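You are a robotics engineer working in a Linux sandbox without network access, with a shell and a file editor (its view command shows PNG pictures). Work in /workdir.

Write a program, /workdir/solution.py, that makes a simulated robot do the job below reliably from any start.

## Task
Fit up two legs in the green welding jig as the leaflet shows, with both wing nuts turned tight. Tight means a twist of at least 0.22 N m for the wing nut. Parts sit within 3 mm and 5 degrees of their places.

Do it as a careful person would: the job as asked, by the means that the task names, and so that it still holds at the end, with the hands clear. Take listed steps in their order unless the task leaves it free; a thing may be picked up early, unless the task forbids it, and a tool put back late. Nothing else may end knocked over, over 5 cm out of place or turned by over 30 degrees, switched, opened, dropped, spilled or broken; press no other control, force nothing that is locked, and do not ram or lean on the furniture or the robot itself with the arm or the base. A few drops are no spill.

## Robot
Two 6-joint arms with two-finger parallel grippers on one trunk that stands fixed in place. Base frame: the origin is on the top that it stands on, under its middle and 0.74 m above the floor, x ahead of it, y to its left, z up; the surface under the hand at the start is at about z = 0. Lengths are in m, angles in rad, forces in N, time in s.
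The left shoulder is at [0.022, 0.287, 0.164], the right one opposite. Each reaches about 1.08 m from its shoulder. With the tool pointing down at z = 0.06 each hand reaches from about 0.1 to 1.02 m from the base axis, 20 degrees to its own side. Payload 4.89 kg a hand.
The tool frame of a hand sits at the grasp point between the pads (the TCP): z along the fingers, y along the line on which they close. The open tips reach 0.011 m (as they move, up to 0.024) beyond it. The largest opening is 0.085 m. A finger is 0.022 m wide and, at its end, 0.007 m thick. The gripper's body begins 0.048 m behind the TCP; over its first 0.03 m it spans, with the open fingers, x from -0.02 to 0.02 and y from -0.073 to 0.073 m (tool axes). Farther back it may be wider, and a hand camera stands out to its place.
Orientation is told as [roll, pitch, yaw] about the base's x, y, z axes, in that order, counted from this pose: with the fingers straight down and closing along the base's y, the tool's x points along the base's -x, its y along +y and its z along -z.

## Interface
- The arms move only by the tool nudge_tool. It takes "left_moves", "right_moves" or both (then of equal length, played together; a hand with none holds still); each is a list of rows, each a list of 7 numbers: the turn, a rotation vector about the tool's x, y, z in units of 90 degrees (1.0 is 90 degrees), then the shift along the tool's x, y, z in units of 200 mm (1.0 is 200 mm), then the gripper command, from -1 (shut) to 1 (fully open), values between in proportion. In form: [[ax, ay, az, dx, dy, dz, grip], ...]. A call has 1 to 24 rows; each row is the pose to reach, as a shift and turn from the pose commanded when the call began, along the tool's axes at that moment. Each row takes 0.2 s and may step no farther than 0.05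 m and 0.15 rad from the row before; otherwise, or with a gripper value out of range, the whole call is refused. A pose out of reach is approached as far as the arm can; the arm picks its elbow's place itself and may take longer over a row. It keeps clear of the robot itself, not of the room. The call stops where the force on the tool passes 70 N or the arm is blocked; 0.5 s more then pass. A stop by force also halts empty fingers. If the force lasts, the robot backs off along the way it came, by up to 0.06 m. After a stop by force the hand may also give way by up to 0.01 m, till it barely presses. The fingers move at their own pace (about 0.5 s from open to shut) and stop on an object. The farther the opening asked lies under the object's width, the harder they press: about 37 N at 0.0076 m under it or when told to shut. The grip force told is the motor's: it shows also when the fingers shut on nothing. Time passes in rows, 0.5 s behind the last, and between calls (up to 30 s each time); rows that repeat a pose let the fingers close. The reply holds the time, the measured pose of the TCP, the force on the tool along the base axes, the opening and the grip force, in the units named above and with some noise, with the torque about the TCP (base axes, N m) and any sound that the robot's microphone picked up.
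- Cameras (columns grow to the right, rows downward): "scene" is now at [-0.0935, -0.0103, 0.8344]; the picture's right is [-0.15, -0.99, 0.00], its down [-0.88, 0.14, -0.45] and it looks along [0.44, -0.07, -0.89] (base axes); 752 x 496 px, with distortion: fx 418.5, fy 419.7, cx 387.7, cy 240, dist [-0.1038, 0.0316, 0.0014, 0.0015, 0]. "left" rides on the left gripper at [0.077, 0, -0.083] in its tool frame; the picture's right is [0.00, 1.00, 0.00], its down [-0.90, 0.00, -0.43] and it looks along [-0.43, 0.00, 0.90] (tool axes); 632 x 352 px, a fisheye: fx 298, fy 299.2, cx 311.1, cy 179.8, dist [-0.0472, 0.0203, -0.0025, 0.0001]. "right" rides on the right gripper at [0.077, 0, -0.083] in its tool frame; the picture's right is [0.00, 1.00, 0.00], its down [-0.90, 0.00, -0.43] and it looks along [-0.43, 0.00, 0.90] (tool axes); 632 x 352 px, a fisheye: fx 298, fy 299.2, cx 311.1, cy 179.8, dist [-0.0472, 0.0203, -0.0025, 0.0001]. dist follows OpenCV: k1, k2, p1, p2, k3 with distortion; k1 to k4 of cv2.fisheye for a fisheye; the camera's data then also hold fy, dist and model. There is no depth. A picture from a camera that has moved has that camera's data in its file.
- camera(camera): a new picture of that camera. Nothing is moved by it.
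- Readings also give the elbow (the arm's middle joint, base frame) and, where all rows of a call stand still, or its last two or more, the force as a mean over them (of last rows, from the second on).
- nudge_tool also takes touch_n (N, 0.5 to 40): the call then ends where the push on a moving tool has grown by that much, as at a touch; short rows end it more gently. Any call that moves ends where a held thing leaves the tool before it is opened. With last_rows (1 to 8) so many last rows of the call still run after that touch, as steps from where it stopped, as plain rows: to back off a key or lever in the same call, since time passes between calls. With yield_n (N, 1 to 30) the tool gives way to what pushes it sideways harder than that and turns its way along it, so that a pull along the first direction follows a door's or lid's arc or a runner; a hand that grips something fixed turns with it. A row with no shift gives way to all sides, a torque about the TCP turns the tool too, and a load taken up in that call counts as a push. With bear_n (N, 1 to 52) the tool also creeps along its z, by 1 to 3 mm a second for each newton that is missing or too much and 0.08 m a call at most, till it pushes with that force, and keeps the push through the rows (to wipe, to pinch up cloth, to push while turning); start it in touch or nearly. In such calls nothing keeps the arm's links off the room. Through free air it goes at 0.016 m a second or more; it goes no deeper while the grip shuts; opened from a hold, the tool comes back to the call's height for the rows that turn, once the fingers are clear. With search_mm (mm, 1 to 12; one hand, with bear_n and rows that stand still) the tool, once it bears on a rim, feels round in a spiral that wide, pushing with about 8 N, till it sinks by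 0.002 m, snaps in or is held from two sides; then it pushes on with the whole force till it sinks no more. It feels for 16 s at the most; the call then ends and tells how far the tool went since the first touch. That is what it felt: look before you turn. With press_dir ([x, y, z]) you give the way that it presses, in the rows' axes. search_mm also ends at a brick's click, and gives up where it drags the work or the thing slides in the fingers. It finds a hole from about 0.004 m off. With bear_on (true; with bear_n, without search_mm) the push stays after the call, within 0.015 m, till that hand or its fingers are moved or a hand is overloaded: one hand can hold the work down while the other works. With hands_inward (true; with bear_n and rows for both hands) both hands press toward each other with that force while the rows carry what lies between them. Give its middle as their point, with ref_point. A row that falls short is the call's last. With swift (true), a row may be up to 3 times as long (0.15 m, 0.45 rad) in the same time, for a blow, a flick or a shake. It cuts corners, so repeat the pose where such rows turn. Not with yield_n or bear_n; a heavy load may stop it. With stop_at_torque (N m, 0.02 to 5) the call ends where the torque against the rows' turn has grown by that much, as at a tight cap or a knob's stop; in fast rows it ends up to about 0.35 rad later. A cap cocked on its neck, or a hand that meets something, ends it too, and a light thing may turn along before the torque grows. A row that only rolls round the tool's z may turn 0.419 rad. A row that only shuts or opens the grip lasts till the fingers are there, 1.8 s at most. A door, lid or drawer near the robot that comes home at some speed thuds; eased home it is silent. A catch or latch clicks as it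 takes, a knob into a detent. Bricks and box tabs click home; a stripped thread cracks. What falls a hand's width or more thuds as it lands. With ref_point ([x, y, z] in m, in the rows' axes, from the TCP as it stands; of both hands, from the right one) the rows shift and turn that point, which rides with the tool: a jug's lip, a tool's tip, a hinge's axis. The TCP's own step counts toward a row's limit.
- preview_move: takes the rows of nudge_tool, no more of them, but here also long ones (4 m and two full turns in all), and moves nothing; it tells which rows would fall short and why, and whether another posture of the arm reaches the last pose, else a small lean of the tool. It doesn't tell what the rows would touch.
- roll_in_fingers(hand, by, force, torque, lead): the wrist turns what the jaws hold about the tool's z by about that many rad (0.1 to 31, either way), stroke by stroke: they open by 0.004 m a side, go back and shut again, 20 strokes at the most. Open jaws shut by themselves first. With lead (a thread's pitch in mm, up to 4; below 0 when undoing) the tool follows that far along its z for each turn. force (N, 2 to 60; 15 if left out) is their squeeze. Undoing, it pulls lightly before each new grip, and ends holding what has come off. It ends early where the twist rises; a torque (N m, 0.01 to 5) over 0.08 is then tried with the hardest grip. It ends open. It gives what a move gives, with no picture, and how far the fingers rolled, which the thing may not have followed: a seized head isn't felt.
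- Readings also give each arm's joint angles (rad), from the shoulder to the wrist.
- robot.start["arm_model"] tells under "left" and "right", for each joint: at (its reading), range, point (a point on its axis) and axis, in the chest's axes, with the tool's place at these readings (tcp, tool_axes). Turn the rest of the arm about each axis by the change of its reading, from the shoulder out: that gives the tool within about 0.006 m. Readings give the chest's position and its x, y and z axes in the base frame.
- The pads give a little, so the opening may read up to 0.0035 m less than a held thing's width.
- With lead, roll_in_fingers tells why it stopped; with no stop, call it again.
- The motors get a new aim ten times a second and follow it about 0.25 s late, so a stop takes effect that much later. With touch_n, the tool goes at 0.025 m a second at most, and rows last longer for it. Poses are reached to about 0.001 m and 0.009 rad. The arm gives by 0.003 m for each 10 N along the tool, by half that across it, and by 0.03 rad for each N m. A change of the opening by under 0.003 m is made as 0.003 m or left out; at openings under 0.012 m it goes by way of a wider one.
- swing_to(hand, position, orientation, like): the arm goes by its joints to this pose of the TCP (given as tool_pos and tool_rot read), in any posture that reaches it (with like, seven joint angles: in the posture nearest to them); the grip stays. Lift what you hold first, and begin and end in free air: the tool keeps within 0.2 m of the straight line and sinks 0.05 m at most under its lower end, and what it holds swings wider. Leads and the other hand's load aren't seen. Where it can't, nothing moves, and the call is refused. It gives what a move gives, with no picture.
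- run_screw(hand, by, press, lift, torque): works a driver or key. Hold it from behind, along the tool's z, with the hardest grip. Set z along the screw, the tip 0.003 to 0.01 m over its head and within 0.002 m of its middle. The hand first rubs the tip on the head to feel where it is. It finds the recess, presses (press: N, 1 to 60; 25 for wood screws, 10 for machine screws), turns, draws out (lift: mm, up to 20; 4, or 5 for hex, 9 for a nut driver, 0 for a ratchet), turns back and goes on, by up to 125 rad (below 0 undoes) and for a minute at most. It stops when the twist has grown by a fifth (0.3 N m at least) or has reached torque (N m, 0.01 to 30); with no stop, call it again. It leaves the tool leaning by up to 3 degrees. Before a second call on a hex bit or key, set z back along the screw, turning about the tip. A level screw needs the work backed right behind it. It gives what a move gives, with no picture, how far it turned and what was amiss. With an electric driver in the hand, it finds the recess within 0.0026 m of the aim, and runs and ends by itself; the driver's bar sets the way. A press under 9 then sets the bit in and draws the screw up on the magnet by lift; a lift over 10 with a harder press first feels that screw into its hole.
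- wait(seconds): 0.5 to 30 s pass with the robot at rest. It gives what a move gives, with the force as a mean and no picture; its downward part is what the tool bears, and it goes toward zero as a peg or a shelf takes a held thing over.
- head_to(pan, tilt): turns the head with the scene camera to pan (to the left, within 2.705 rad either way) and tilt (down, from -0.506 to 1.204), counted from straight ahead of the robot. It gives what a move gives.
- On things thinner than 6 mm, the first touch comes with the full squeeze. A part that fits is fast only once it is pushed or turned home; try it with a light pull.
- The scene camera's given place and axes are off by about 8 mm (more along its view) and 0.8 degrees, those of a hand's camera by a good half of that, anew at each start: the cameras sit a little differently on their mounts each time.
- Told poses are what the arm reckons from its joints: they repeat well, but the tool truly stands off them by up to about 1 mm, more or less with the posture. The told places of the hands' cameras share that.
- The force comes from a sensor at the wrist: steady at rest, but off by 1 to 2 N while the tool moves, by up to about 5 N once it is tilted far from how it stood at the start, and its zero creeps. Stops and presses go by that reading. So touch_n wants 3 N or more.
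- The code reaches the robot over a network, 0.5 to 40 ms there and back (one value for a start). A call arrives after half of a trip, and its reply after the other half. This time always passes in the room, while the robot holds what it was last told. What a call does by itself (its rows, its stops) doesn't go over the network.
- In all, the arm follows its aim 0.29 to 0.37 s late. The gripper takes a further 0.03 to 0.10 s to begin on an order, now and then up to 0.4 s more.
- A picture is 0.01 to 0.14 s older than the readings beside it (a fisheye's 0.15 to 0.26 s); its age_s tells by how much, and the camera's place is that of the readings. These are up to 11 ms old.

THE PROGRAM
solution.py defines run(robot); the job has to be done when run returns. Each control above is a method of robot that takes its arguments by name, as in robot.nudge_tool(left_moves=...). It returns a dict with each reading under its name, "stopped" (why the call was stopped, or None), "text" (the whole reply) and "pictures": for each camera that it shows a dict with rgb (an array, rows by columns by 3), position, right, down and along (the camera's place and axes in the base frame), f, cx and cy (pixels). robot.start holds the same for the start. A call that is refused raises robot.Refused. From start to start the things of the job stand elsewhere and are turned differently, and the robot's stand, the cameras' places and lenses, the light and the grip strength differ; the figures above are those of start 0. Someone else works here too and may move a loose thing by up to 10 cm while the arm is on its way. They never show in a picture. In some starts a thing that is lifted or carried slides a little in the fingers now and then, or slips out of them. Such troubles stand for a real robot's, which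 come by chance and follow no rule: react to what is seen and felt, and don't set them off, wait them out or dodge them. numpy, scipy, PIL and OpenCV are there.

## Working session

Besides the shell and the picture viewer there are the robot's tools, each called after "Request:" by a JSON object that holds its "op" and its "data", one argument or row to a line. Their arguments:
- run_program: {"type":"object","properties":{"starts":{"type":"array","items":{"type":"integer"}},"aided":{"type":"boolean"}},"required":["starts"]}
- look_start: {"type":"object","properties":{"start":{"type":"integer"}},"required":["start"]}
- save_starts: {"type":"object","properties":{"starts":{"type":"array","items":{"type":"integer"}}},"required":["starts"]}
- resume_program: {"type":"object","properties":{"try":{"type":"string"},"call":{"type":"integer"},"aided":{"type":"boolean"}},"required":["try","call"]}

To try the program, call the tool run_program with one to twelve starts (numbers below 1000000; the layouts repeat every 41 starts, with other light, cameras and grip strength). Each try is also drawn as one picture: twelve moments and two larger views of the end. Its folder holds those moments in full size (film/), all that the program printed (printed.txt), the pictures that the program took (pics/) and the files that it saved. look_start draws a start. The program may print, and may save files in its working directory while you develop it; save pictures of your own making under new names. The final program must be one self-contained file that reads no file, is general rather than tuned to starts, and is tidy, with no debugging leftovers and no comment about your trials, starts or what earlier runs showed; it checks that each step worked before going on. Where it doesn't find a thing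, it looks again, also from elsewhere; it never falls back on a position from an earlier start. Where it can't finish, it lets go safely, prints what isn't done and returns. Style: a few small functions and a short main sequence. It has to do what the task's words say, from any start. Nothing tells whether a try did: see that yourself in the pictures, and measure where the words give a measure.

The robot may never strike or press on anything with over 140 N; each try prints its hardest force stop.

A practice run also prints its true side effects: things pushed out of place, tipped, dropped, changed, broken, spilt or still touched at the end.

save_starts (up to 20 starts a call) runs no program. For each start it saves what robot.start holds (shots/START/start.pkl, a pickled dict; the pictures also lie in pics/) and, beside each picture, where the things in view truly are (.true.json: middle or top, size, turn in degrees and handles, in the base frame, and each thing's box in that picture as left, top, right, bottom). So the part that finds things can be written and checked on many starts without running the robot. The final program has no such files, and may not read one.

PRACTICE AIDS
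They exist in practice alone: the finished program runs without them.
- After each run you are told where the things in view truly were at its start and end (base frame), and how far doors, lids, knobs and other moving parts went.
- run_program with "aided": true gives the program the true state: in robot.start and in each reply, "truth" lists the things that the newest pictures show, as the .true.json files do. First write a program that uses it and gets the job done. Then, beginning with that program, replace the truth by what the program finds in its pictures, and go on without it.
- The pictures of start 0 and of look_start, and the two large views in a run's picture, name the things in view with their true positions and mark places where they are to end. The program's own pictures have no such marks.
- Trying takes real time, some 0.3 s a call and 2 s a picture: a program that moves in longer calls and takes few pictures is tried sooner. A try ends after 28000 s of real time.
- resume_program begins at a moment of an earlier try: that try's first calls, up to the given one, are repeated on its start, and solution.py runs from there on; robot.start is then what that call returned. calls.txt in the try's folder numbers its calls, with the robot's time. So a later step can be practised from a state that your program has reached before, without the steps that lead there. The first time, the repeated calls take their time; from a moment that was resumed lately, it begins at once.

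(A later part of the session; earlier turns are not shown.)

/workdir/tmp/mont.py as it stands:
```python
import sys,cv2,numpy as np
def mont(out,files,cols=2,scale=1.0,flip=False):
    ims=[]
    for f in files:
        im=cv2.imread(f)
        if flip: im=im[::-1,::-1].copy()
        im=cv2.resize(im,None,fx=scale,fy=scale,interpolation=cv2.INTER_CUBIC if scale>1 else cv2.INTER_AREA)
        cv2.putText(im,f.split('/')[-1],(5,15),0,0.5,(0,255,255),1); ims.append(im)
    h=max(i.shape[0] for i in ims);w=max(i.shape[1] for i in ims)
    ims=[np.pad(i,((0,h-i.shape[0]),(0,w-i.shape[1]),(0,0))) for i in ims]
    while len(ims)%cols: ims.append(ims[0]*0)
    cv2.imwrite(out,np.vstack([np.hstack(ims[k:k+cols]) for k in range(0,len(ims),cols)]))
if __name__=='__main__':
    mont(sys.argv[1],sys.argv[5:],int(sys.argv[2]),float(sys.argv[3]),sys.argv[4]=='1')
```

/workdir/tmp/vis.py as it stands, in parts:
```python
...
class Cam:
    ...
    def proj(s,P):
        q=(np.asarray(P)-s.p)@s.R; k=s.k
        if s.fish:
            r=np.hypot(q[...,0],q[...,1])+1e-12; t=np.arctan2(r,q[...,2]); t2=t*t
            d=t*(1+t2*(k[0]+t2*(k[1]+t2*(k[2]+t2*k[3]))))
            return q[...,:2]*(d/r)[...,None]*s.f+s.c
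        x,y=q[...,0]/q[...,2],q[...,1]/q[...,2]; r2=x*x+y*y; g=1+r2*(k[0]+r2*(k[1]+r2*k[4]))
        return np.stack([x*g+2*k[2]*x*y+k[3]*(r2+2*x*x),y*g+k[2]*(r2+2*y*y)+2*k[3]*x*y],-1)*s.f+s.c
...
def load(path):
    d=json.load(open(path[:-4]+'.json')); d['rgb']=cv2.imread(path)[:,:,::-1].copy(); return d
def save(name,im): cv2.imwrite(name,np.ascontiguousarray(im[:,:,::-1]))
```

```bash
cd /workdir; cat >> tmp/vis.py <<'E'
def plane(cam,o,U,V,ur,vr,res=0.0001,gain=1.0,grid=5):
    "rectify onto the plane o+u*U+v*V (mm ranges), v up, with a grid of dots"
    u=np.arange(ur[0]/1000,ur[1]/1000,res); v=np.arange(vr[1]/1000,vr[0]/1000,-res)
    uv=cam.proj(np.array(o)+u[None,:,None]*np.array(U)+v[:,None,None]*np.array(V)).astype(np.float32)
    im=cv2.remap(cam.rgb,uv[...,0],uv[...,1],cv2.INTER_CUBIC)
    im=(255*(im/255.)**(1/gain)).astype(np.uint8)
    for a in range(int(np.ceil(ur[0]/grid))*grid,ur[1],grid):
        for b in range(int(np.ceil(vr[0]/grid))*grid,vr[1],grid):
            cv2.circle(im,(int((a-ur[0])/1000/res),int((vr[1]-b)/1000/res)),1,(0,255,255),-1)
        if a%10==0: cv2.putText(im,str(a),(int((a-ur[0])/1000/res)-8,12),0,0.4,(255,255,0),1)
    for b in range(int(np.ceil(vr[0]/10))*10,vr[1],10): cv2.putText(im,str(b),(0,int((vr[1]-b)/1000/res)+4),0,0.4,(255,255,0),1)
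    return im
def tile(ims,cols):
    h=max(i.shape[0] for i in ims);w=max(i.shape[1] for i in ims)
    ims=[np.pad(i,((0,h-i.shape[0]),(0,w-i.shape[1]),(0,0))) for i in ims]
    while len(ims)%cols: ims.append(ims[0]*0)
    return np.vstack([np.hstack(ims[k:k+cols]) for k in range(0,len(ims),cols)])
E
python3 - <<'E'
import sys; sys.path.insert(0,'tmp')
from vis import *
cams,pose=pickle.load(open('tmp/cams0.pkl','rb'))
o=np.array([pose[0],pose[1],0]); X,Y,Z=np.eye(3)
c=cams[7]
ims=[plane(c,o+X*.0055,-Y,Z,(50,125),(5,75),.00012,1.8), plane(c,o+X*.0512,-Y,Z,(15,90),(5,75),.00012,2.2), plane(c,o-X*.051,-Y,Z,(5,80),(5,75),.00012,2.2),
 plane(cams[9],o+Y*.0313,-X,Z,(-75,0),(5,75),.00012,2.2),plane(cams[3],o+Z*.031,-Y,X,(20,125),(-60,10),.00017,1.8),plane(cams[2],o+Z*.031,-Y,X,(-140,-20),(-60,65),.0002,1.8)]
save('tmp/a.png',tile(ims,3))
E
```

```text
(no output)
```

View /workdir/tmp/a.png

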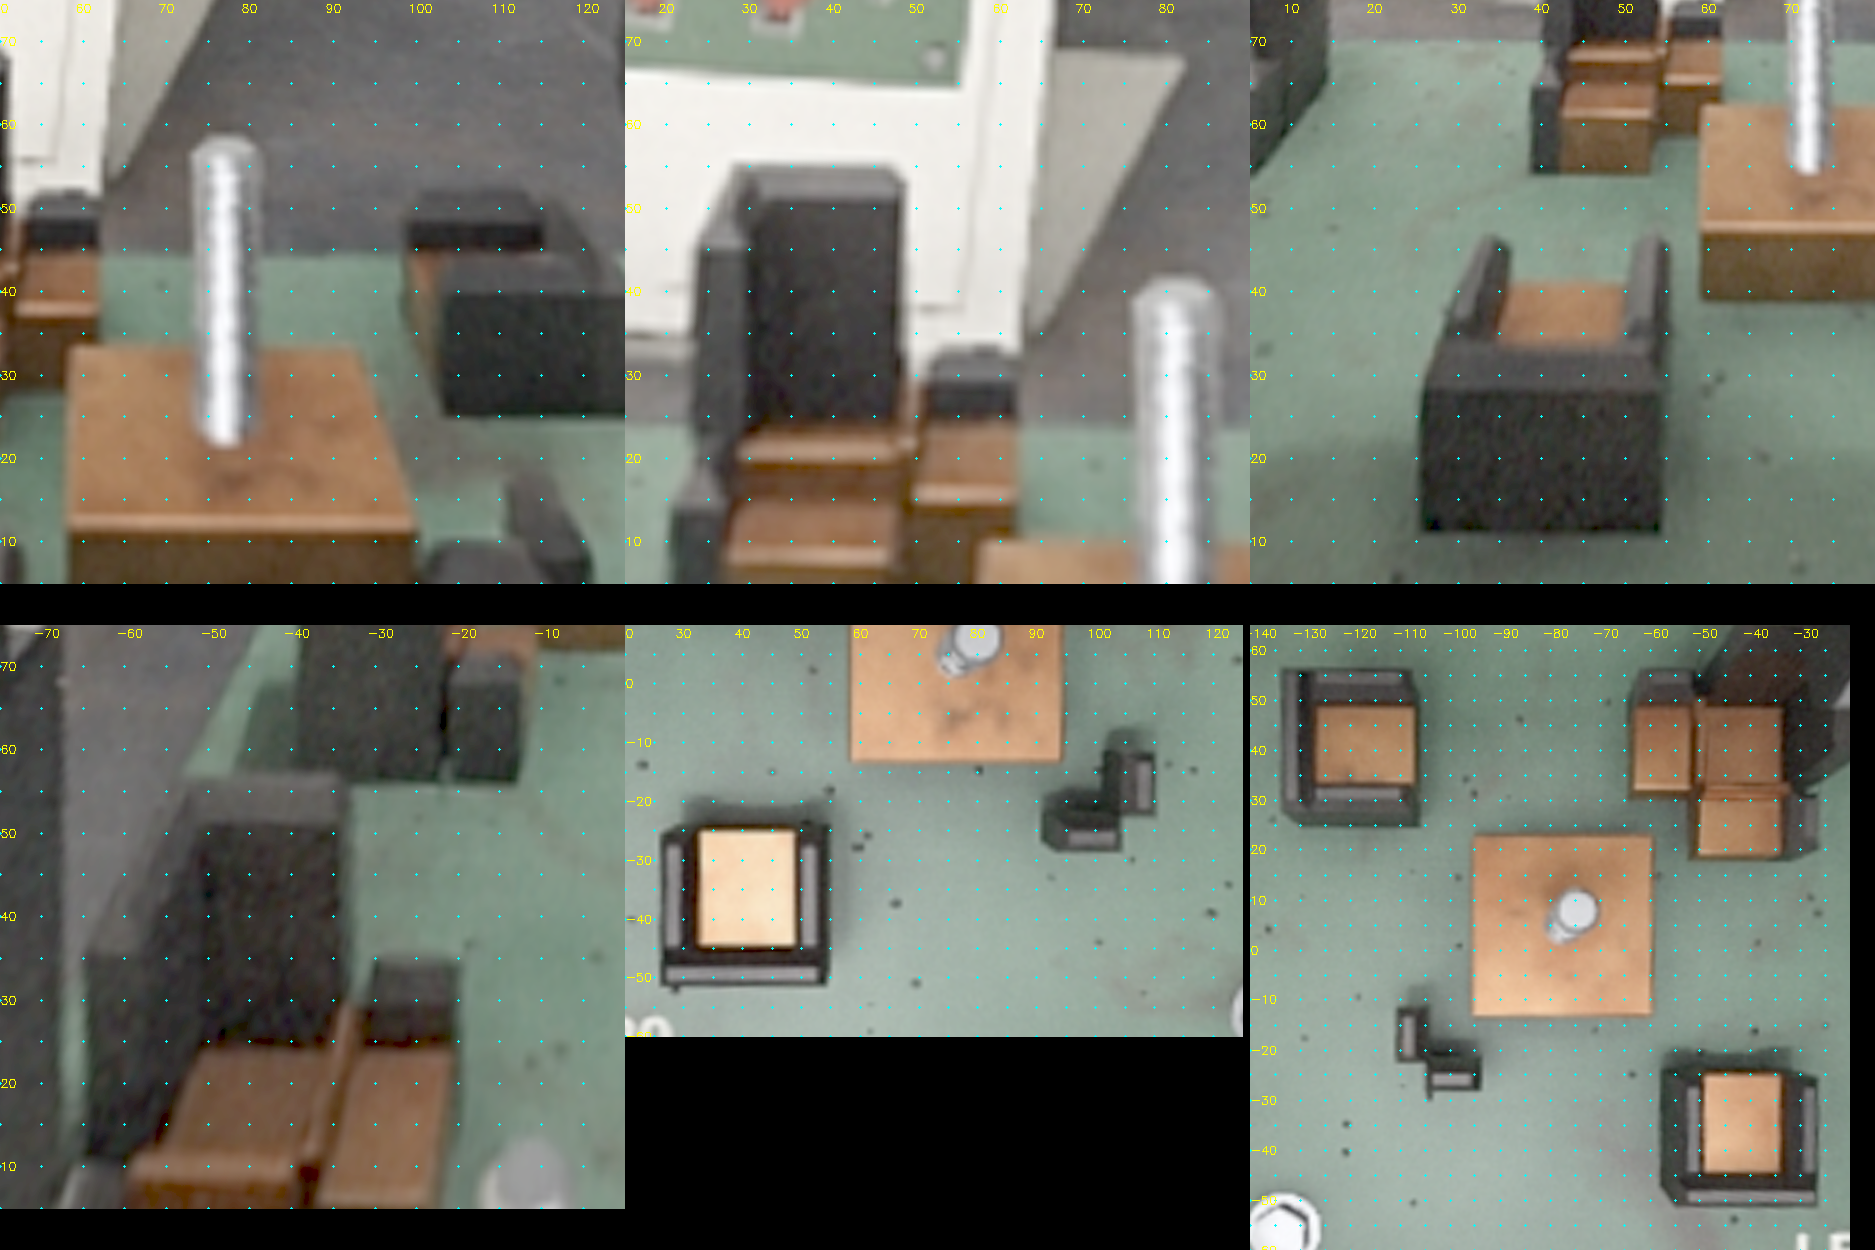

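```bash
cd /workdir
cat > solution.py <<'E'
import numpy as np, pickle
from scipy.spatial.transform import Rotation as Rot
np.set_printoptions(precision=4,suppress=True,linewidth=160)
R0=np.diag([-1.,1,-1])
def rot(r,p,y): return Rot.from_euler('xyz',[r,p,y]).as_matrix()@R0
class Arm:
    def __init__(s,robot,side):
        s.r,s.side=robot,side; s.grip=1; s.take(robot.start); s.cp,s.cR=s.p,s.R
    def take(s,rep):
        s.rep=rep; s.p=np.array(rep[s.side+'_tool_pos']); s.R=rot(*rep[s.side+'_tool_rot'])
    def rows(s,p,R):
        d=s.cR.T@(p-s.cp); w=Rot.from_matrix(s.cR.T@R).as_rotvec()
        n=int(max(np.linalg.norm(d)/0.04,np.linalg.norm(w)/0.14))+1
        return [list(w*k/n/(np.pi/2))+list(d*k/n/0.2)+[s.grip] for k in range(1,n+1)]
    def go(s,p,R,**kw):
        p=np.array(p,float)
        rep=s.r.nudge_tool(**{s.side+'_moves':s.rows(p,R)},**kw); s.take(rep); s.cp,s.cR=p,R
        print(s.side,'to',p,'err',(s.p-p)*1000,Rot.from_matrix(s.R@R.T).as_rotvec(),rep['stopped'],rep['t'],rep[s.side+'_force'],rep[s.side+'_finger_gap'])
        return rep
def run(robot):
    L,Rr=Arm(robot,'left'),Arm(robot,'right')
    log=[]
    def shot(a):
        robot.wait(seconds=0.5)
        rep=robot.camera(camera=a.side); log.append(rep); return rep
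    L.go([0.4,0.13,0.32],rot(0,0,0))
    for p in ([0.35,0.1,0.2],[0.3,0.15,0.15]):
        L.go(p,rot(0,0,0))
        for k in range(3): L.go(p,rot(0,0,0))
        L.take(robot.wait(seconds=1)); print('wait',(L.p-p)*1000)
        for k in range(5):
            L.go(L.cp+(p-L.p),rot(0,0,0)@L.R.T@L.cR); print('   ->',(L.p-p)*1000,Rot.from_matrix(L.R@R0.T).as_rotvec())
        for k in range(6): L.go(L.cp-[0,0,0.003],L.cR)
    for tgt in ([0.27,-0.355,0.02],[0.17,-0.385,0.02],[0.05,-0.05,0.02],[0.4,-0.2,0.02]):
        rep=robot.preview_move(right_moves=Rr.rows(np.array(tgt),rot(0,0,0))); print({k:v for k,v in rep.items() if k not in('truth',)})
        rep=robot.preview_move(right_moves=Rr.rows(np.array(tgt),rot(0,0,0))[-1:]); print({k:v for k,v in rep.items() if k not in('truth',)})
    L.go([0.3,0.05,0.2],rot(0,0,0))
    Rr.go([0.33,-0.2,0.25],rot(0,0,0)); Rr.go([0.3,-0.14,0.27],rot(0,-0.0,1.57)); Rr.go([0.3,-0.12,0.29],rot(1.1,0,0)@R0@rot(0,0,1.57)); shot(Rr)
    for g in (0.2,-0.5,-1):
        L.grip=g; L.go(L.cp,L.cR); shot(L)
    L.go(L.cp,rot(0,0,-1.57)); shot(Rr); L.go(L.cp,rot(0,0,0)); L.go(L.cp,rot(0,0,1.57)); shot(Rr)
    L.go([0.4,0.4,0.3],rot(0,0,0))
    Rr.go([0.3,-0.2,0.25],rot(0,0,1.0));Rr.go([0.36,-0.22,0.2],rot(0,0,0))
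    Rr.go([0.42,-0.219,0.05],rot(0,0.2,0)); shot(Rr)
    Rr.go([0.36,-0.219,0.05],rot(0,-0.5,0)); shot(Rr)
    Rr.go([0.38,-0.219,0.2],rot(0,0,0)); Rr.go([0.5,-0.45,0.2],rot(0,0,0.77));Rr.go([0.5,-0.45,0.2],rot(0,0,2.3));
    Rr.go([0.482,-0.4,0.2],rot(0,0,2.3)); shot(Rr)
    Rr.go([0.52,-0.43,0.06],rot(0,-0.3,2.3)); shot(Rr)
    Rr.go([0.52,-0.43,0.2],rot(0,0,2.3));Rr.go([0.4,-0.48,0.2],rot(0,0,2.9)); Rr.go([0.38,-0.5,0.06],rot(0,-0.5,2.9)); shot(Rr)
    pickle.dump(log,open('log.pkl','wb'))
E
```

```text
(no output)
```

Request:
{"op": "run_program", "data": {
  "starts": [0],
  "aided": true
}}

```text
start 0: the program ran to its end; ended at 89 s after 86 calls; force stops 0; side effects: none; picture: runs/006_start0/film.png
truly, at the start (base frame, m): fixing plate middle [0.36, 0.259, 0.02], turned -79.0 degrees; short bar middle [0.2, 0.333, 0.008], turned -90.0 degrees; short bar middle [0.177, 0.247, 0.008], turned -101.0 degrees; long bar middle [0.406, -0.319, 0.065], turned -93.0 degrees; clamp bridge middle [0.327, -0.48, 0.01], turned -82.0 degrees; fixing plate middle [0.376, 0.17, 0.02], turned -79.0 degrees; short bar middle [0.165, 0.107, 0.008], turned -90.0 degrees; short bar middle [0.192, 0.17, 0.008], turned -99.0 degrees; long bar middle [0.403, -0.379, 0.065], turned -93.0 degrees; clamp bridge middle [0.249, -0.355, 0.01], turned -88.0 degrees; wing nut middle [0.389, -0.219, 0.008], turned 11.0 degrees; wing nut middle [0.482, -0.387, 0.009], turned 44.0 degrees; leaflet middle [0.59, 0.072, 0.133], turned -103.0 degrees; plate stand middle [0.368, 0.215, 0.012], turned -79.0 degrees; post block middle [0.404, -0.349, 0.014], turned -93.0 degrees
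truly, at the end (base frame, m): fixing plate middle [0.36, 0.259, 0.02], turned -79.0 degrees; short bar middle [0.2, 0.333, 0.008], turned -90.0 degrees; short bar middle [0.177, 0.247, 0.008], turned -101.0 degrees; long bar middle [0.406, -0.319, 0.065], turned -93.0 degrees; clamp bridge middle [0.327, -0.48, 0.01], turned -82.0 degrees; fixing plate middle [0.376, 0.17, 0.02], turned -79.0 degrees; short bar middle [0.165, 0.107, 0.008], turned -90.0 degrees; short bar middle [0.192, 0.17, 0.008], turned -99.0 degrees; long bar middle [0.403, -0.379, 0.065], turned -93.0 degrees; clamp bridge middle [0.249, -0.355, 0.01], turned -88.0 degrees; wing nut middle [0.389, -0.219, 0.008], turned 11.0 degrees; wing nut middle [0.482, -0.387, 0.009], turned 44.0 degrees; post block middle [0.404, -0.349, 0.014], turned -93.0 degrees; plate stand middle [0.368, 0.215, 0.012], turned -79.0 degrees; leaflet middle [0.59, 0.072, 0.133], turned -103.0 degrees
 {}}
{'stopped': None, 'text': 'every row is in reach', 'every row is in reach': '', 'pictures': {}}
left to [0.3  0.05 0.2 ] err [-0.1  0.1 -0.1] [0.003 0.    0.   ] None 33.1 [-0.5, 0.0, -0.1] 0.0853
right to [ 0.33 -0.2   0.25] err [ 0.  -0.4 -0.2] [-0.004 -0.002 -0.   ] None 35.8 [-0.4, 0.3, 0.5] 0.0853
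right to [ 0.3  -0.14  0.27] err [0.3 0.2 0.3] [-0.002 -0.003  0.001] None 38.9 [0.0, -0.1, 0.5] 0.0853
right to [ 0.3  -0.12  0.29] err [-0.1  0.1  0.4] [ 0.     -0.003   0.0031] None 41.2 [1.1, 2.6, 2.4] 0.0853
left to [0.3  0.05 0.2 ] err [ 0.   0.4 -0.3] [0. 0. 0.] None 43.3 [-0.4, -0.2, -0.2] 0.0512
left to [0.3  0.05 0.2 ] err [ 0.   0.4 -0.3] [0. 0. 0.] None 45.4 [-0.4, 0.0, 0.1] 0.0213
left to [0.3  0.05 0.2 ] err [ 0.   0.4 -0.3] [0. 0. 0.] None 47.5 [-0.3, -0.3, -0.1] 0.0
left to [0.3  0.05 0.2 ] err [ 0.   0.4 -0.4] [-0.     0.002  0.003] None 51.5 [-0.8, 0.1, 0.3] 0.0
left to [0.3  0.05 0.2 ] err [-0.1  0.4 -0.6] [ 0.    -0.002  0.   ] None 55.6 [-0.9, -0.2, 0.2] 0.0
left to [0.3  0.05 0.2 ] err [ 0.   0.4 -0.1] [ 0.002 -0.    -0.001] None 58.7 [-0.5, -0.2, 0.1] 0.0
left to [0.4 0.4 0.3] err [-0.2  0.3 -0.2] [-0.007 -0.002 -0.002] None 62.8 [-0.8, 0.0, 0.6] 0.0
right to [ 0.3  -0.2   0.25] err [0.2 0.1 0.2] [ 0.0015 -0.0069  0.002 ] None 65.3 [0.1, 0.6, 0.2] 0.0853
right to [ 0.36 -0.22  0.2 ] err [ 0.5 -0.2  0.4] [ 0.002  0.002 -0.   ] None 67.5 [-0.1, 0.2, 0.2] 0.0853
right to [ 0.42  -0.219  0.05 ] err [-0.2  0.5  0.2] [0.002  0.001  0.0006] None 69.2 [0.1, 0.2, -0.1] 0.0853
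right to [ 0.36  -0.219  0.05 ] err [-0.3  0.5 -0.2] [ 0.0026 -0.001   0.0014] None 72.2 [1.0, 0.9, 0.6] 0.0853
right to [ 0.38  -0.219  0.2  ] err [-0.7  0.   1. ] [0.001 0.    0.002] None 74.7 [-0.5, 0.8, 0.1] 0.0853
right to [ 0.5  -0.45  0.2 ] err [ 0.3 -0.2 -0.3] [0.0036 0.0035 0.005 ] None 76.8 [0.5, 1.1, 0.3] 0.0853
right to [ 0.5  -0.45  0.2 ] err [ 0.5  0.  -0.5] [-0.0033  0.0037  0.002 ] None 79.7 [0.2, 0.4, -0.1] 0.0853
right to [ 0.482 -0.4    0.2  ] err [ 0.4 -0.1 -0.3] [ 0.0015  0.0013 -0.002 ] None 80.7 [0.2, -0.3, -0.1] 0.0853
right to [ 0.52 -0.43  0.06] err [0.4 0.  0.1] [0.0043 0.0012 0.0014] None 83.2 [0.6, 1.4, 0.3] 0.0853
right to [ 0.52 -0.43  0.2 ] err [-0.2  0.7  0.1] [-0.0002 -0.0028  0.    ] None 85.7 [0.4, 0.3, 0.5] 0.0853
right to [ 0.4  -0.48  0.2 ] err [54.6 23.6 -0.4] [-0.0039  0.0037 -0.273 ] None 87.0 [0.6, 0.6, 0.5] 0.0853
right to [ 0.38 -0.5   0.06] err [ 69.1  42.6 105. ] [-0.1514 -0.3479 -0.2805] None 88.1 [0.9, 0.7, 0.7] 0.0853
```

```bash
cd /workdir; D=$(ls -d runs/*start0 | tail -1); cut -c1-900 $D/printed.txt; ls $D/pics/*.png
```

```text
left to [0.4  0.13 0.32] err [-0.2  0.  -0.5] [ 0.    -0.004  0.   ] None 1.7 [0.0, 0.2, 0.4] 0.0853
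left to [0.35 0.1  0.2 ] err [ 0.  -0.2  0.1] [0.002 0.    0.   ] None 3.2 [-0.6, -0.1, 0.1] 0.0853
left to [0.35 0.1  0.2 ] err [ 0.1 -0.1  0.4] [0. 0. 0.] None 4.0 [-0.5, -0.4, -0.1] 0.0853
left to [0.35 0.1  0.2 ] err [ 0.1 -0.1  0.3] [0. 0. 0.] None 4.9 [-0.5, -0.2, 0.0] 0.0853
left to [0.35 0.1  0.2 ] err [ 0.1 -0.1  0.4] [0. 0. 0.] None 5.8 [-0.3, -0.1, -0.2] 0.0853
wait [ 0.1 -0.1  0.4]
left to [0.3499 0.1001 0.1996] err [ 0.3 -0.1 -0.3] [0. 0. 0.] None 8.2 [-0.8, -0.3, -0.2] 0.0853
   -> [ 0.2  0.  -0.7] [0. 0. 0.]
left to [0.3497 0.1001 0.2003] err [ 0.5 -0.2 -0.1] [0. 0. 0.] None 9.0 [-0.9, -0.2, -0.5] 0.0853
   -> [ 0.2 -0.1  0.2] [0. 0. 0.]
left to [0.3495 0.1002 0.2001] err [ 0.7 -0.3 -0. ] [0. 0. 0.] None 9.9 [-1.1, -0.3, -0.3] 0.0853
   -> [ 0.2 -0.1  0.1] [0. 0. 0.]
left to [0.3493 0.1003 0.2   ] err [ 0.  -0.4 -0. ] [0. 0. 0.] None 10.8 [-1.2, -0.3, -0.1] 0.0853
   -> [-0.7 -0.1  0. ] [0. 0. 0.]
left to [0.35   0.1004 0.2   ] err [0.3 0.4 0.3] [0. 0. 0.] None 11.6 [-1.1, -0.2, -0.2] 0.0853
   -> [0.3 0.8 0.3] [0. 0. 0.]
left to [0.35   0.1004 0.197 ] err [ 0.4  0.4 -0. ] [0. 0. 0.] None 12.5 [-0.8, -0.3, 0.5] 0.0853
left to [0.35   0.1004 0.194 ] err [ 0.3  0.3 -0.2] [0. 0. 0.] None 13.4 [-0.7, -0.1, 0.9] 0.0853
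left to [0.35   0.1004 0.191 ] err [ 0.2  0.4 -0.4] [0. 0. 0.] None 14.2 [-0.3, -0.4, 0.4] 0.0853
left to [0.35   0.1004 0.188 ] err [ 0.3  0.4 -0.5] [0. 0. 0.] None 15.1 [-0.3, -0.3, 0.8] 0.0853
left to [0.35   0.1004 0.185 ] err [ 0.4  0.4 -0.2] [0. 0. 0.] None 16.0 [-0.1, -0.6, 0.5] 0.0853
left to [0.35   0.1004 0.182 ] err [0.6 0.4 0.2] [0. 0. 0.] None 16.9 [-0.6, -0.7, 0.3] 0.0853
left to [0.3  0.15 0.15] err [ 0.3  0.  -0.3] [-0.002 -0.002 -0.   ] None 17.9 [-0.4, -0.1, 0.5] 0.0853
left to [0.3  0.15 0.15] err [ 0.5 -0.2 -0.3] [0. 0. 0.] None 18.8 [-0.3, 0.0, 0.3] 0.0853
left to [0.3  0.15 0.15] err [ 0.5 -0.3 -0.3] [0. 0. 0.] None 19.7 [-0.3, 0.0, 0.3] 0.0853
left to [0.3  0.15 0.15] err [ 0.5 -0.3 -0.2] [0. 0. 0.] None 20.5 [-0.2, -0.2, 0.2] 0.0853
wait [ 0.5 -0.3 -0.3]
left to [0.2995 0.1503 0.1503] err [ 0.  -0.4 -0.5] [0. 0. 0.] None 22.9 [-0.5, 0.0, 0.5] 0.0853
   -> [-0.5 -0.1 -0.2] [0. 0. 0.]
left to [0.3    0.1504 0.1505] err [0.4 0.4 0.3] [0. 0. 0.] None 23.8 [-0.1, -0.2, 0.5] 0.0853
   -> [0.4 0.8 0.8] [0. 0. 0.]
left to [0.2996 0.1496 0.1497] err [ 0.6 -0.1 -0.2] [0. 0. 0.] None 24.6 [-0.8, -0.2, 0.8] 0.0853
   -> [ 0.2 -0.5 -0.5] [0. 0. 0.]
left to [0.2994 0.1501 0.1502] err [ 0.  -0.2 -0.1] [0. 0. 0.] None 25.5 [-0.9, -0.3, 0.1] 0.0853
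   -> [-0.6 -0.1  0.1] [0. 0. 0.]
left to [0.3    0.1502 0.1501] err [ 0.4  0.3 -0.1] [0. 0. 0.] None 26.4 [-0.6, -0.1, 0.4] 0.0853
   -> [0.4 0.5 0. ] [0. 0. 0.]
left to [0.3    0.1502 0.1471] err [ 0.1  0.4 -0.2] [0. 0. 0.] None 27.3 [-1.0, -0.3, 0.3] 0.0853
left to [0.3    0.1502 0.1441] err [ 0.2  0.3 -0.3] [0. 0. 0.] None 28.1 [-0.4, -0.6, 0.2] 0.0853
left to [0.3    0.1502 0.1411] err [ 0.3  0.2 -0.3] [0. 0. 0.] None 29.0 [-0.8, -0.4, 0.2] 0.0853
left to [0.3    0.1502 0.1381] err [ 0.5  0.2 -0.5] [0. 0. 0.] None 29.9 [-1.0, -0.4, 0.3] 0.0853
left to [0.3    0.1502 0.1351] err [ 0.2  0.5 -0.4] [0. 0. 0.] None 30.7 [-0.5, -0.5, 0.3] 0.0853
left to [0.3    0.1502 0.1321] err [0.3 0.2 0. ] [0. 0. 0.] None 31.6 [-0.2, -0.2, 0.5] 0.0853
{'stopped': None, 'text': "right hand would fall short: row 13 (row 13: the arm would meet the robot's body; short by 0.029 m and 0.0 rad; no clear posture reaches the last pose from here; it does with the tool turned by [-0.192, 0.192, 0.0] rad about the base axes)", 'right hand would fall short': "row 13 (row 13: the arm would meet the robot's body; short by 0.029 m and 0.0 rad; no clear posture reaches the last pose from here; it does with the tool turned by [-0.192, 0.192, 0.0] rad about the base axes)", 'pictures': {}}
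{'stopped': None, 'text': "right hand would fall short: row 1 (row 1: the arm would meet the robot's body; short by 0.029 m and 0.0 rad; no clear posture reaches the last pose from here; it does with the tool turned by [-0.192, 0.192, 0.0] rad about the base axes)", 'right hand would fall short': "row 1 (row 1: the arm would meet the robot's body; short by 0.029 m and 0.0 rad; no clear posture reaches the last pose from here; it does with the tool turned by [-0.192, 0.192, 0.0] rad about the base axes)", 'pictures': {}}
{'stopped': None, 'text': "right hand would fall short: row 13, 14, 15 (row 13: the arm would meet the robot's body; short by 0.039 m and 0.0 rad; no clear posture reaches the last pose from here)", 'right hand would fall short': "row 13, 14, 15 (row 13: the arm would meet the robot's body; short by 0.039 m and 0.0 rad; no clear posture reaches the last pose from here)", 'pictures': {}}
{'stopped': None, 'text': "right hand would fall short: row 1 (row 1: the arm would meet the robot's body; short by 0.116 m and 0.0 rad; no clear posture reaches the last pose from here)", 'right hand would fall short': "row 1 (row 1: the arm would meet the robot's body; short by 0.116 m and 0.0 rad; no clear posture reaches the last pose from here)", 'pictures': {}}
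{'stopped': None, 'text': "right hand would fall short: row 20 (row 20: the arm would meet the robot's body; short by 0.018 m and 0.0 rad; no clear posture reaches the last pose from here)", 'right hand would fall short': "row 20 (row 20: the arm would meet the robot's body; short by 0.018 m and 0.0 rad; no clear posture reaches the last pose from here)", 'pictures': {}}
{'stopped': None, 'text': "right hand would fall short: row 1 (row 1: the arm would meet the robot's body; short by 0.018 m and 0.0 rad; no clear posture reaches the last pose from here)", 'right hand would fall short': "row 1 (row 1: the arm would meet the robot's body; short by 0.018 m and 0.0 rad; no clear posture reaches the last pose from here)", 'pictures': {}}
{'stopped': None, 'text': 'every row is in reach', 'every row is in reach': '', 'pictures': {}}
{'stopped': None, 'text': 'every row is in reach', 'every row is in reach': '', 'pictures': {}}
left to [0.3  0.05 0.2 ] err [-0.1  0.1 -0.1] [0.003 0.    0.   ] None 33.1 [-0.5, 0.0, -0.1] 0.0853
right to [ 0.33 -0.2   0.25] err [ 0.  -0.4 -0.2] [-0.004 -0.002 -0.   ] None 35.8 [-0.4, 0.3, 0.5] 0.0853
right to [ 0.3  -0.14  0.27] err [0.3 0.2 0.3] [-0.002 -0.003  0.001] None 38.9 [0.0, -0.1, 0.5] 0.0853
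right to [ 0.3  -0.12  0.29] err [-0.1  0.1  0.4] [ 0.     -0.003   0.0031] None 41.2 [1.1, 2.6, 2.4] 0.0853
left to [0.3  0.05 0.2 ] err [ 0.   0.4 -0.3] [0. 0. 0.] None 43.3 [-0.4, -0.2, -0.2] 0.0512
left to [0.3  0.05 0.2 ] err [ 0.   0.4 -0.3] [0. 0. 0.] None 45.4 [-0.4, 0.0, 0.1] 0.0213
left to [0.3  0.05 0.2 ] err [ 0.   0.4 -0.3] [0. 0. 0.] None 47.5 [-0.3, -0.3, -0.1] 0.0
left to [0.3  0.05 0.2 ] err [ 0.   0.4 -0.4] [-0.     0.002  0.003] None 51.5 [-0.8, 0.1, 0.3] 0.0
left to [0.3  0.05 0.2 ] err [-0.1  0.4 -0.6] [ 0.    -0.002  0.   ] None 55.6 [-0.9, -0.2, 0.2] 0.0
left to [0.3  0.05 0.2 ] err [ 0.   0.4 -0.1] [ 0.002 -0.    -0.001] None 58.7 [-0.5, -0.2, 0.1] 0.0
left to [0.4 0.4 0.3] err [-0.2  0.3 -0.2] [-0.007 -0.002 -0.002] None 62.8 [-0.8, 0.0, 0.6] 0.0
right to [ 0.3  -0.2   0.25] err [0.2 0.1 0.2] [ 0.0015 -0.0069  0.002 ] None 65.3 [0.1, 0.6, 0.2] 0.0853
right to [ 0.36 -0.22  0.2 ] err [ 0.5 -0.2  0.4] [ 0.002  0.002 -0.   ] None 67.5 [-0.1, 0.2, 0.2] 0.0853
right to [ 0.42  -0.219  0.05 ] err [-0.2  0.5  0.2] [0.002  0.001  0.0006] None 69.2 [0.1, 0.2, -0.1] 0.0853
right to [ 0.36  -0.219  0.05 ] err [-0.3  0.5 -0.2] [ 0.0026 -0.001   0.0014] None 72.2 [1.0, 0.9, 0.6] 0.0853
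right to [ 0.38  -0.219  0.2  ] err [-0.7  0.   1. ] [0.001 0.    0.002] None 74.7 [-0.5, 0.8, 0.1] 0.0853
right to [ 0.5  -0.45  0.2 ] err [ 0.3 -0.2 -0.3] [0.0036 0.0035 0.005 ] None 76.8 [0.5, 1.1, 0.3] 0.0853
right to [ 0.5  -0.45  0.2 ] err [ 0.5  0.  -0.5] [-0.0033  0.0037  0.002 ] None 79.7 [0.2, 0.4, -0.1] 0.0853
right to [ 0.482 -0.4    0.2  ] err [ 0.4 -0.1 -0.3] [ 0.0015  0.0013 -0.002 ] None 80.7 [0.2, -0.3, -0.1] 0.0853
right to [ 0.52 -0.43  0.06] err [0.4 0.  0.1] [0.0043 0.0012 0.0014] None 83.2 [0.6, 1.4, 0.3] 0.0853
right to [ 0.52 -0.43  0.2 ] err [-0.2  0.7  0.1] [-0.0002 -0.0028  0.    ] None 85.7 [0.4, 0.3, 0.5] 0.0853
right to [ 0.4  -0.48  0.2 ] err [54.6 23.6 -0.4] [-0.0039  0.0037 -0.273 ] None 87.0 [0.6, 0.6, 0.5] 0.0853
right to [ 0.38 -0.5   0.06] err [ 69.1  42.6 105. ] [-0.1514 -0.3479 -0.2805] None 88.1 [0.9, 0.7, 0.7] 0.0853
runs/006_start0/pics/000_left.png
runs/006_start0/pics/000_right.png
runs/006_start0/pics/000_scene.png
runs/006_start0/pics/054_right.png
runs/006_start0/pics/058_left.png
runs/006_start0/pics/061_left.png
runs/006_start0/pics/064_left.png
runs/006_start0/pics/068_right.png
runs/006_start0/pics/073_right.png
runs/006_start0/pics/080_right.png
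runs/006_start0/pics/084_right.png
runs/006_start0/pics/091_right.png
runs/006_start0/pics/094_right.png
runs/006_start0/pics/100_right.png
```

```bash
cd /workdir; P=runs/006_start0/pics; python3 tmp/mont.py tmp/a.png 3 1.0 1 $P/{054,068,073}_right.png $P/{058,061,064}_left.png $P/{080,084,094}_right.png; python3 - <<'E'
import sys; sys.path.insert(0,'tmp')
from vis import *
ims=[]
for f,c in [('006_start0/pics/080_right',(.389,-.219)),('006_start0/pics/084_right',(.389,-.219)),('005_start0/pics/087_right',(.389,-.219)),('006_start0/pics/091_right',(.482,-.387)),('006_start0/pics/094_right',(.482,-.387)),('005_start0/pics/025_left',(.482,-.387))]:
    cam=Cam(load('runs/'+f+'.png')); ims.append(plane(cam,(*c,.0085),(0,-1,0),(1,0,0),(-28,28),(-28,28),.00012,1.3))
save('tmp/b.png',tile(ims,3))
E
```

```text
(no output)
```

View /workdir/tmp/a.png

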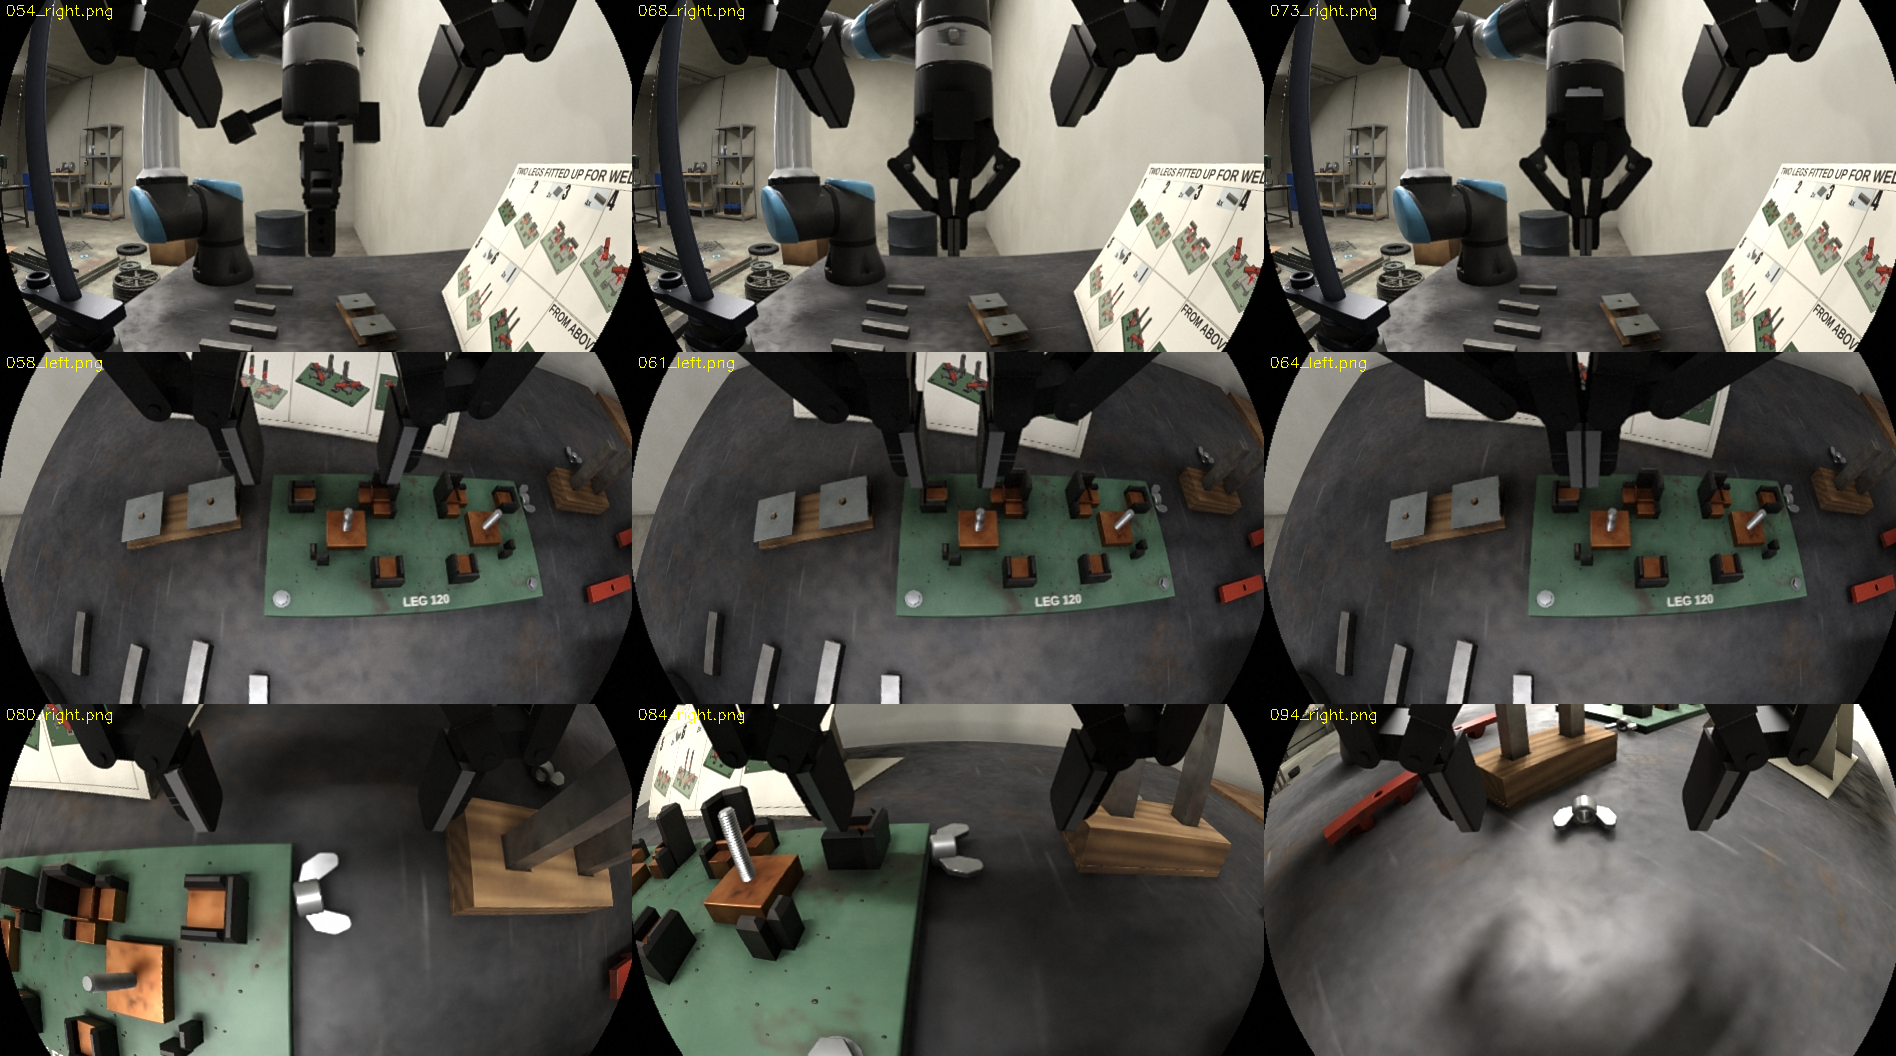

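View /workdir/tmp/b.png

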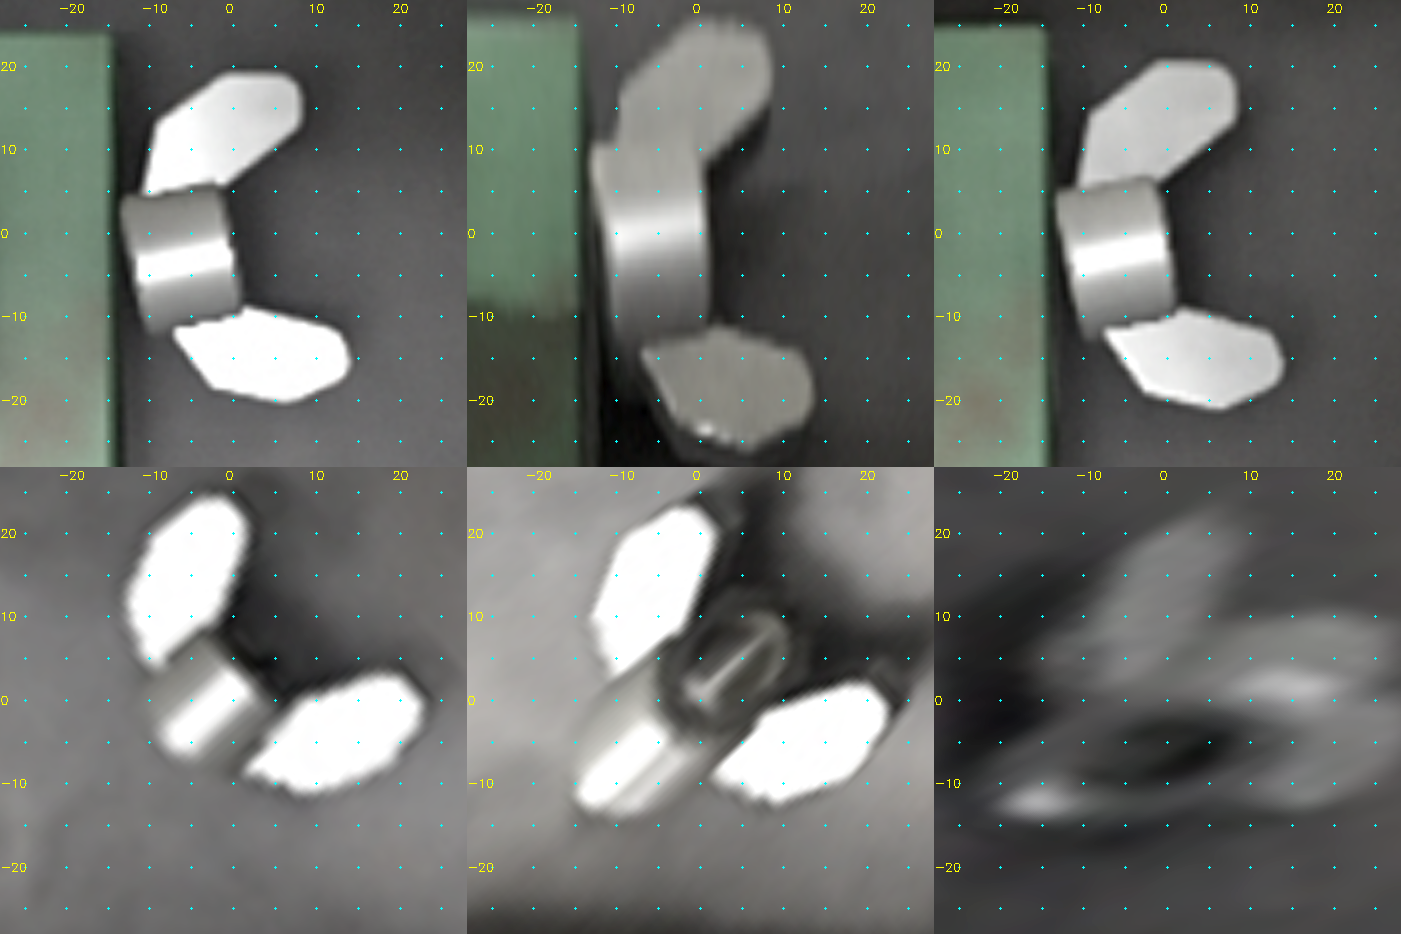

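```bash
cd /workdir; python3 - <<'E'
import sys; sys.path.insert(0,'tmp')
from vis import *
import vis
P='runs/006_start0/pics/'
ims=[]
for f in ('054','068'):
    cam=Cam(load(P+f+'_right.png')); ims.append(plane(cam,(0.3,0.05,0.2),(-1,0,0),(0,0,1),(-110,110),(-40,200),.0004,1.8,10))
cam=Cam(load(P+'054_right.png')); ims.append(plane(cam,(0,0,0),(-1,0,0),(0,0,1),(-140,110),(-10,400),.0006,1.8,20))
save('tmp/a.png',tile(ims,3))
E
```

```text
(no output)
```

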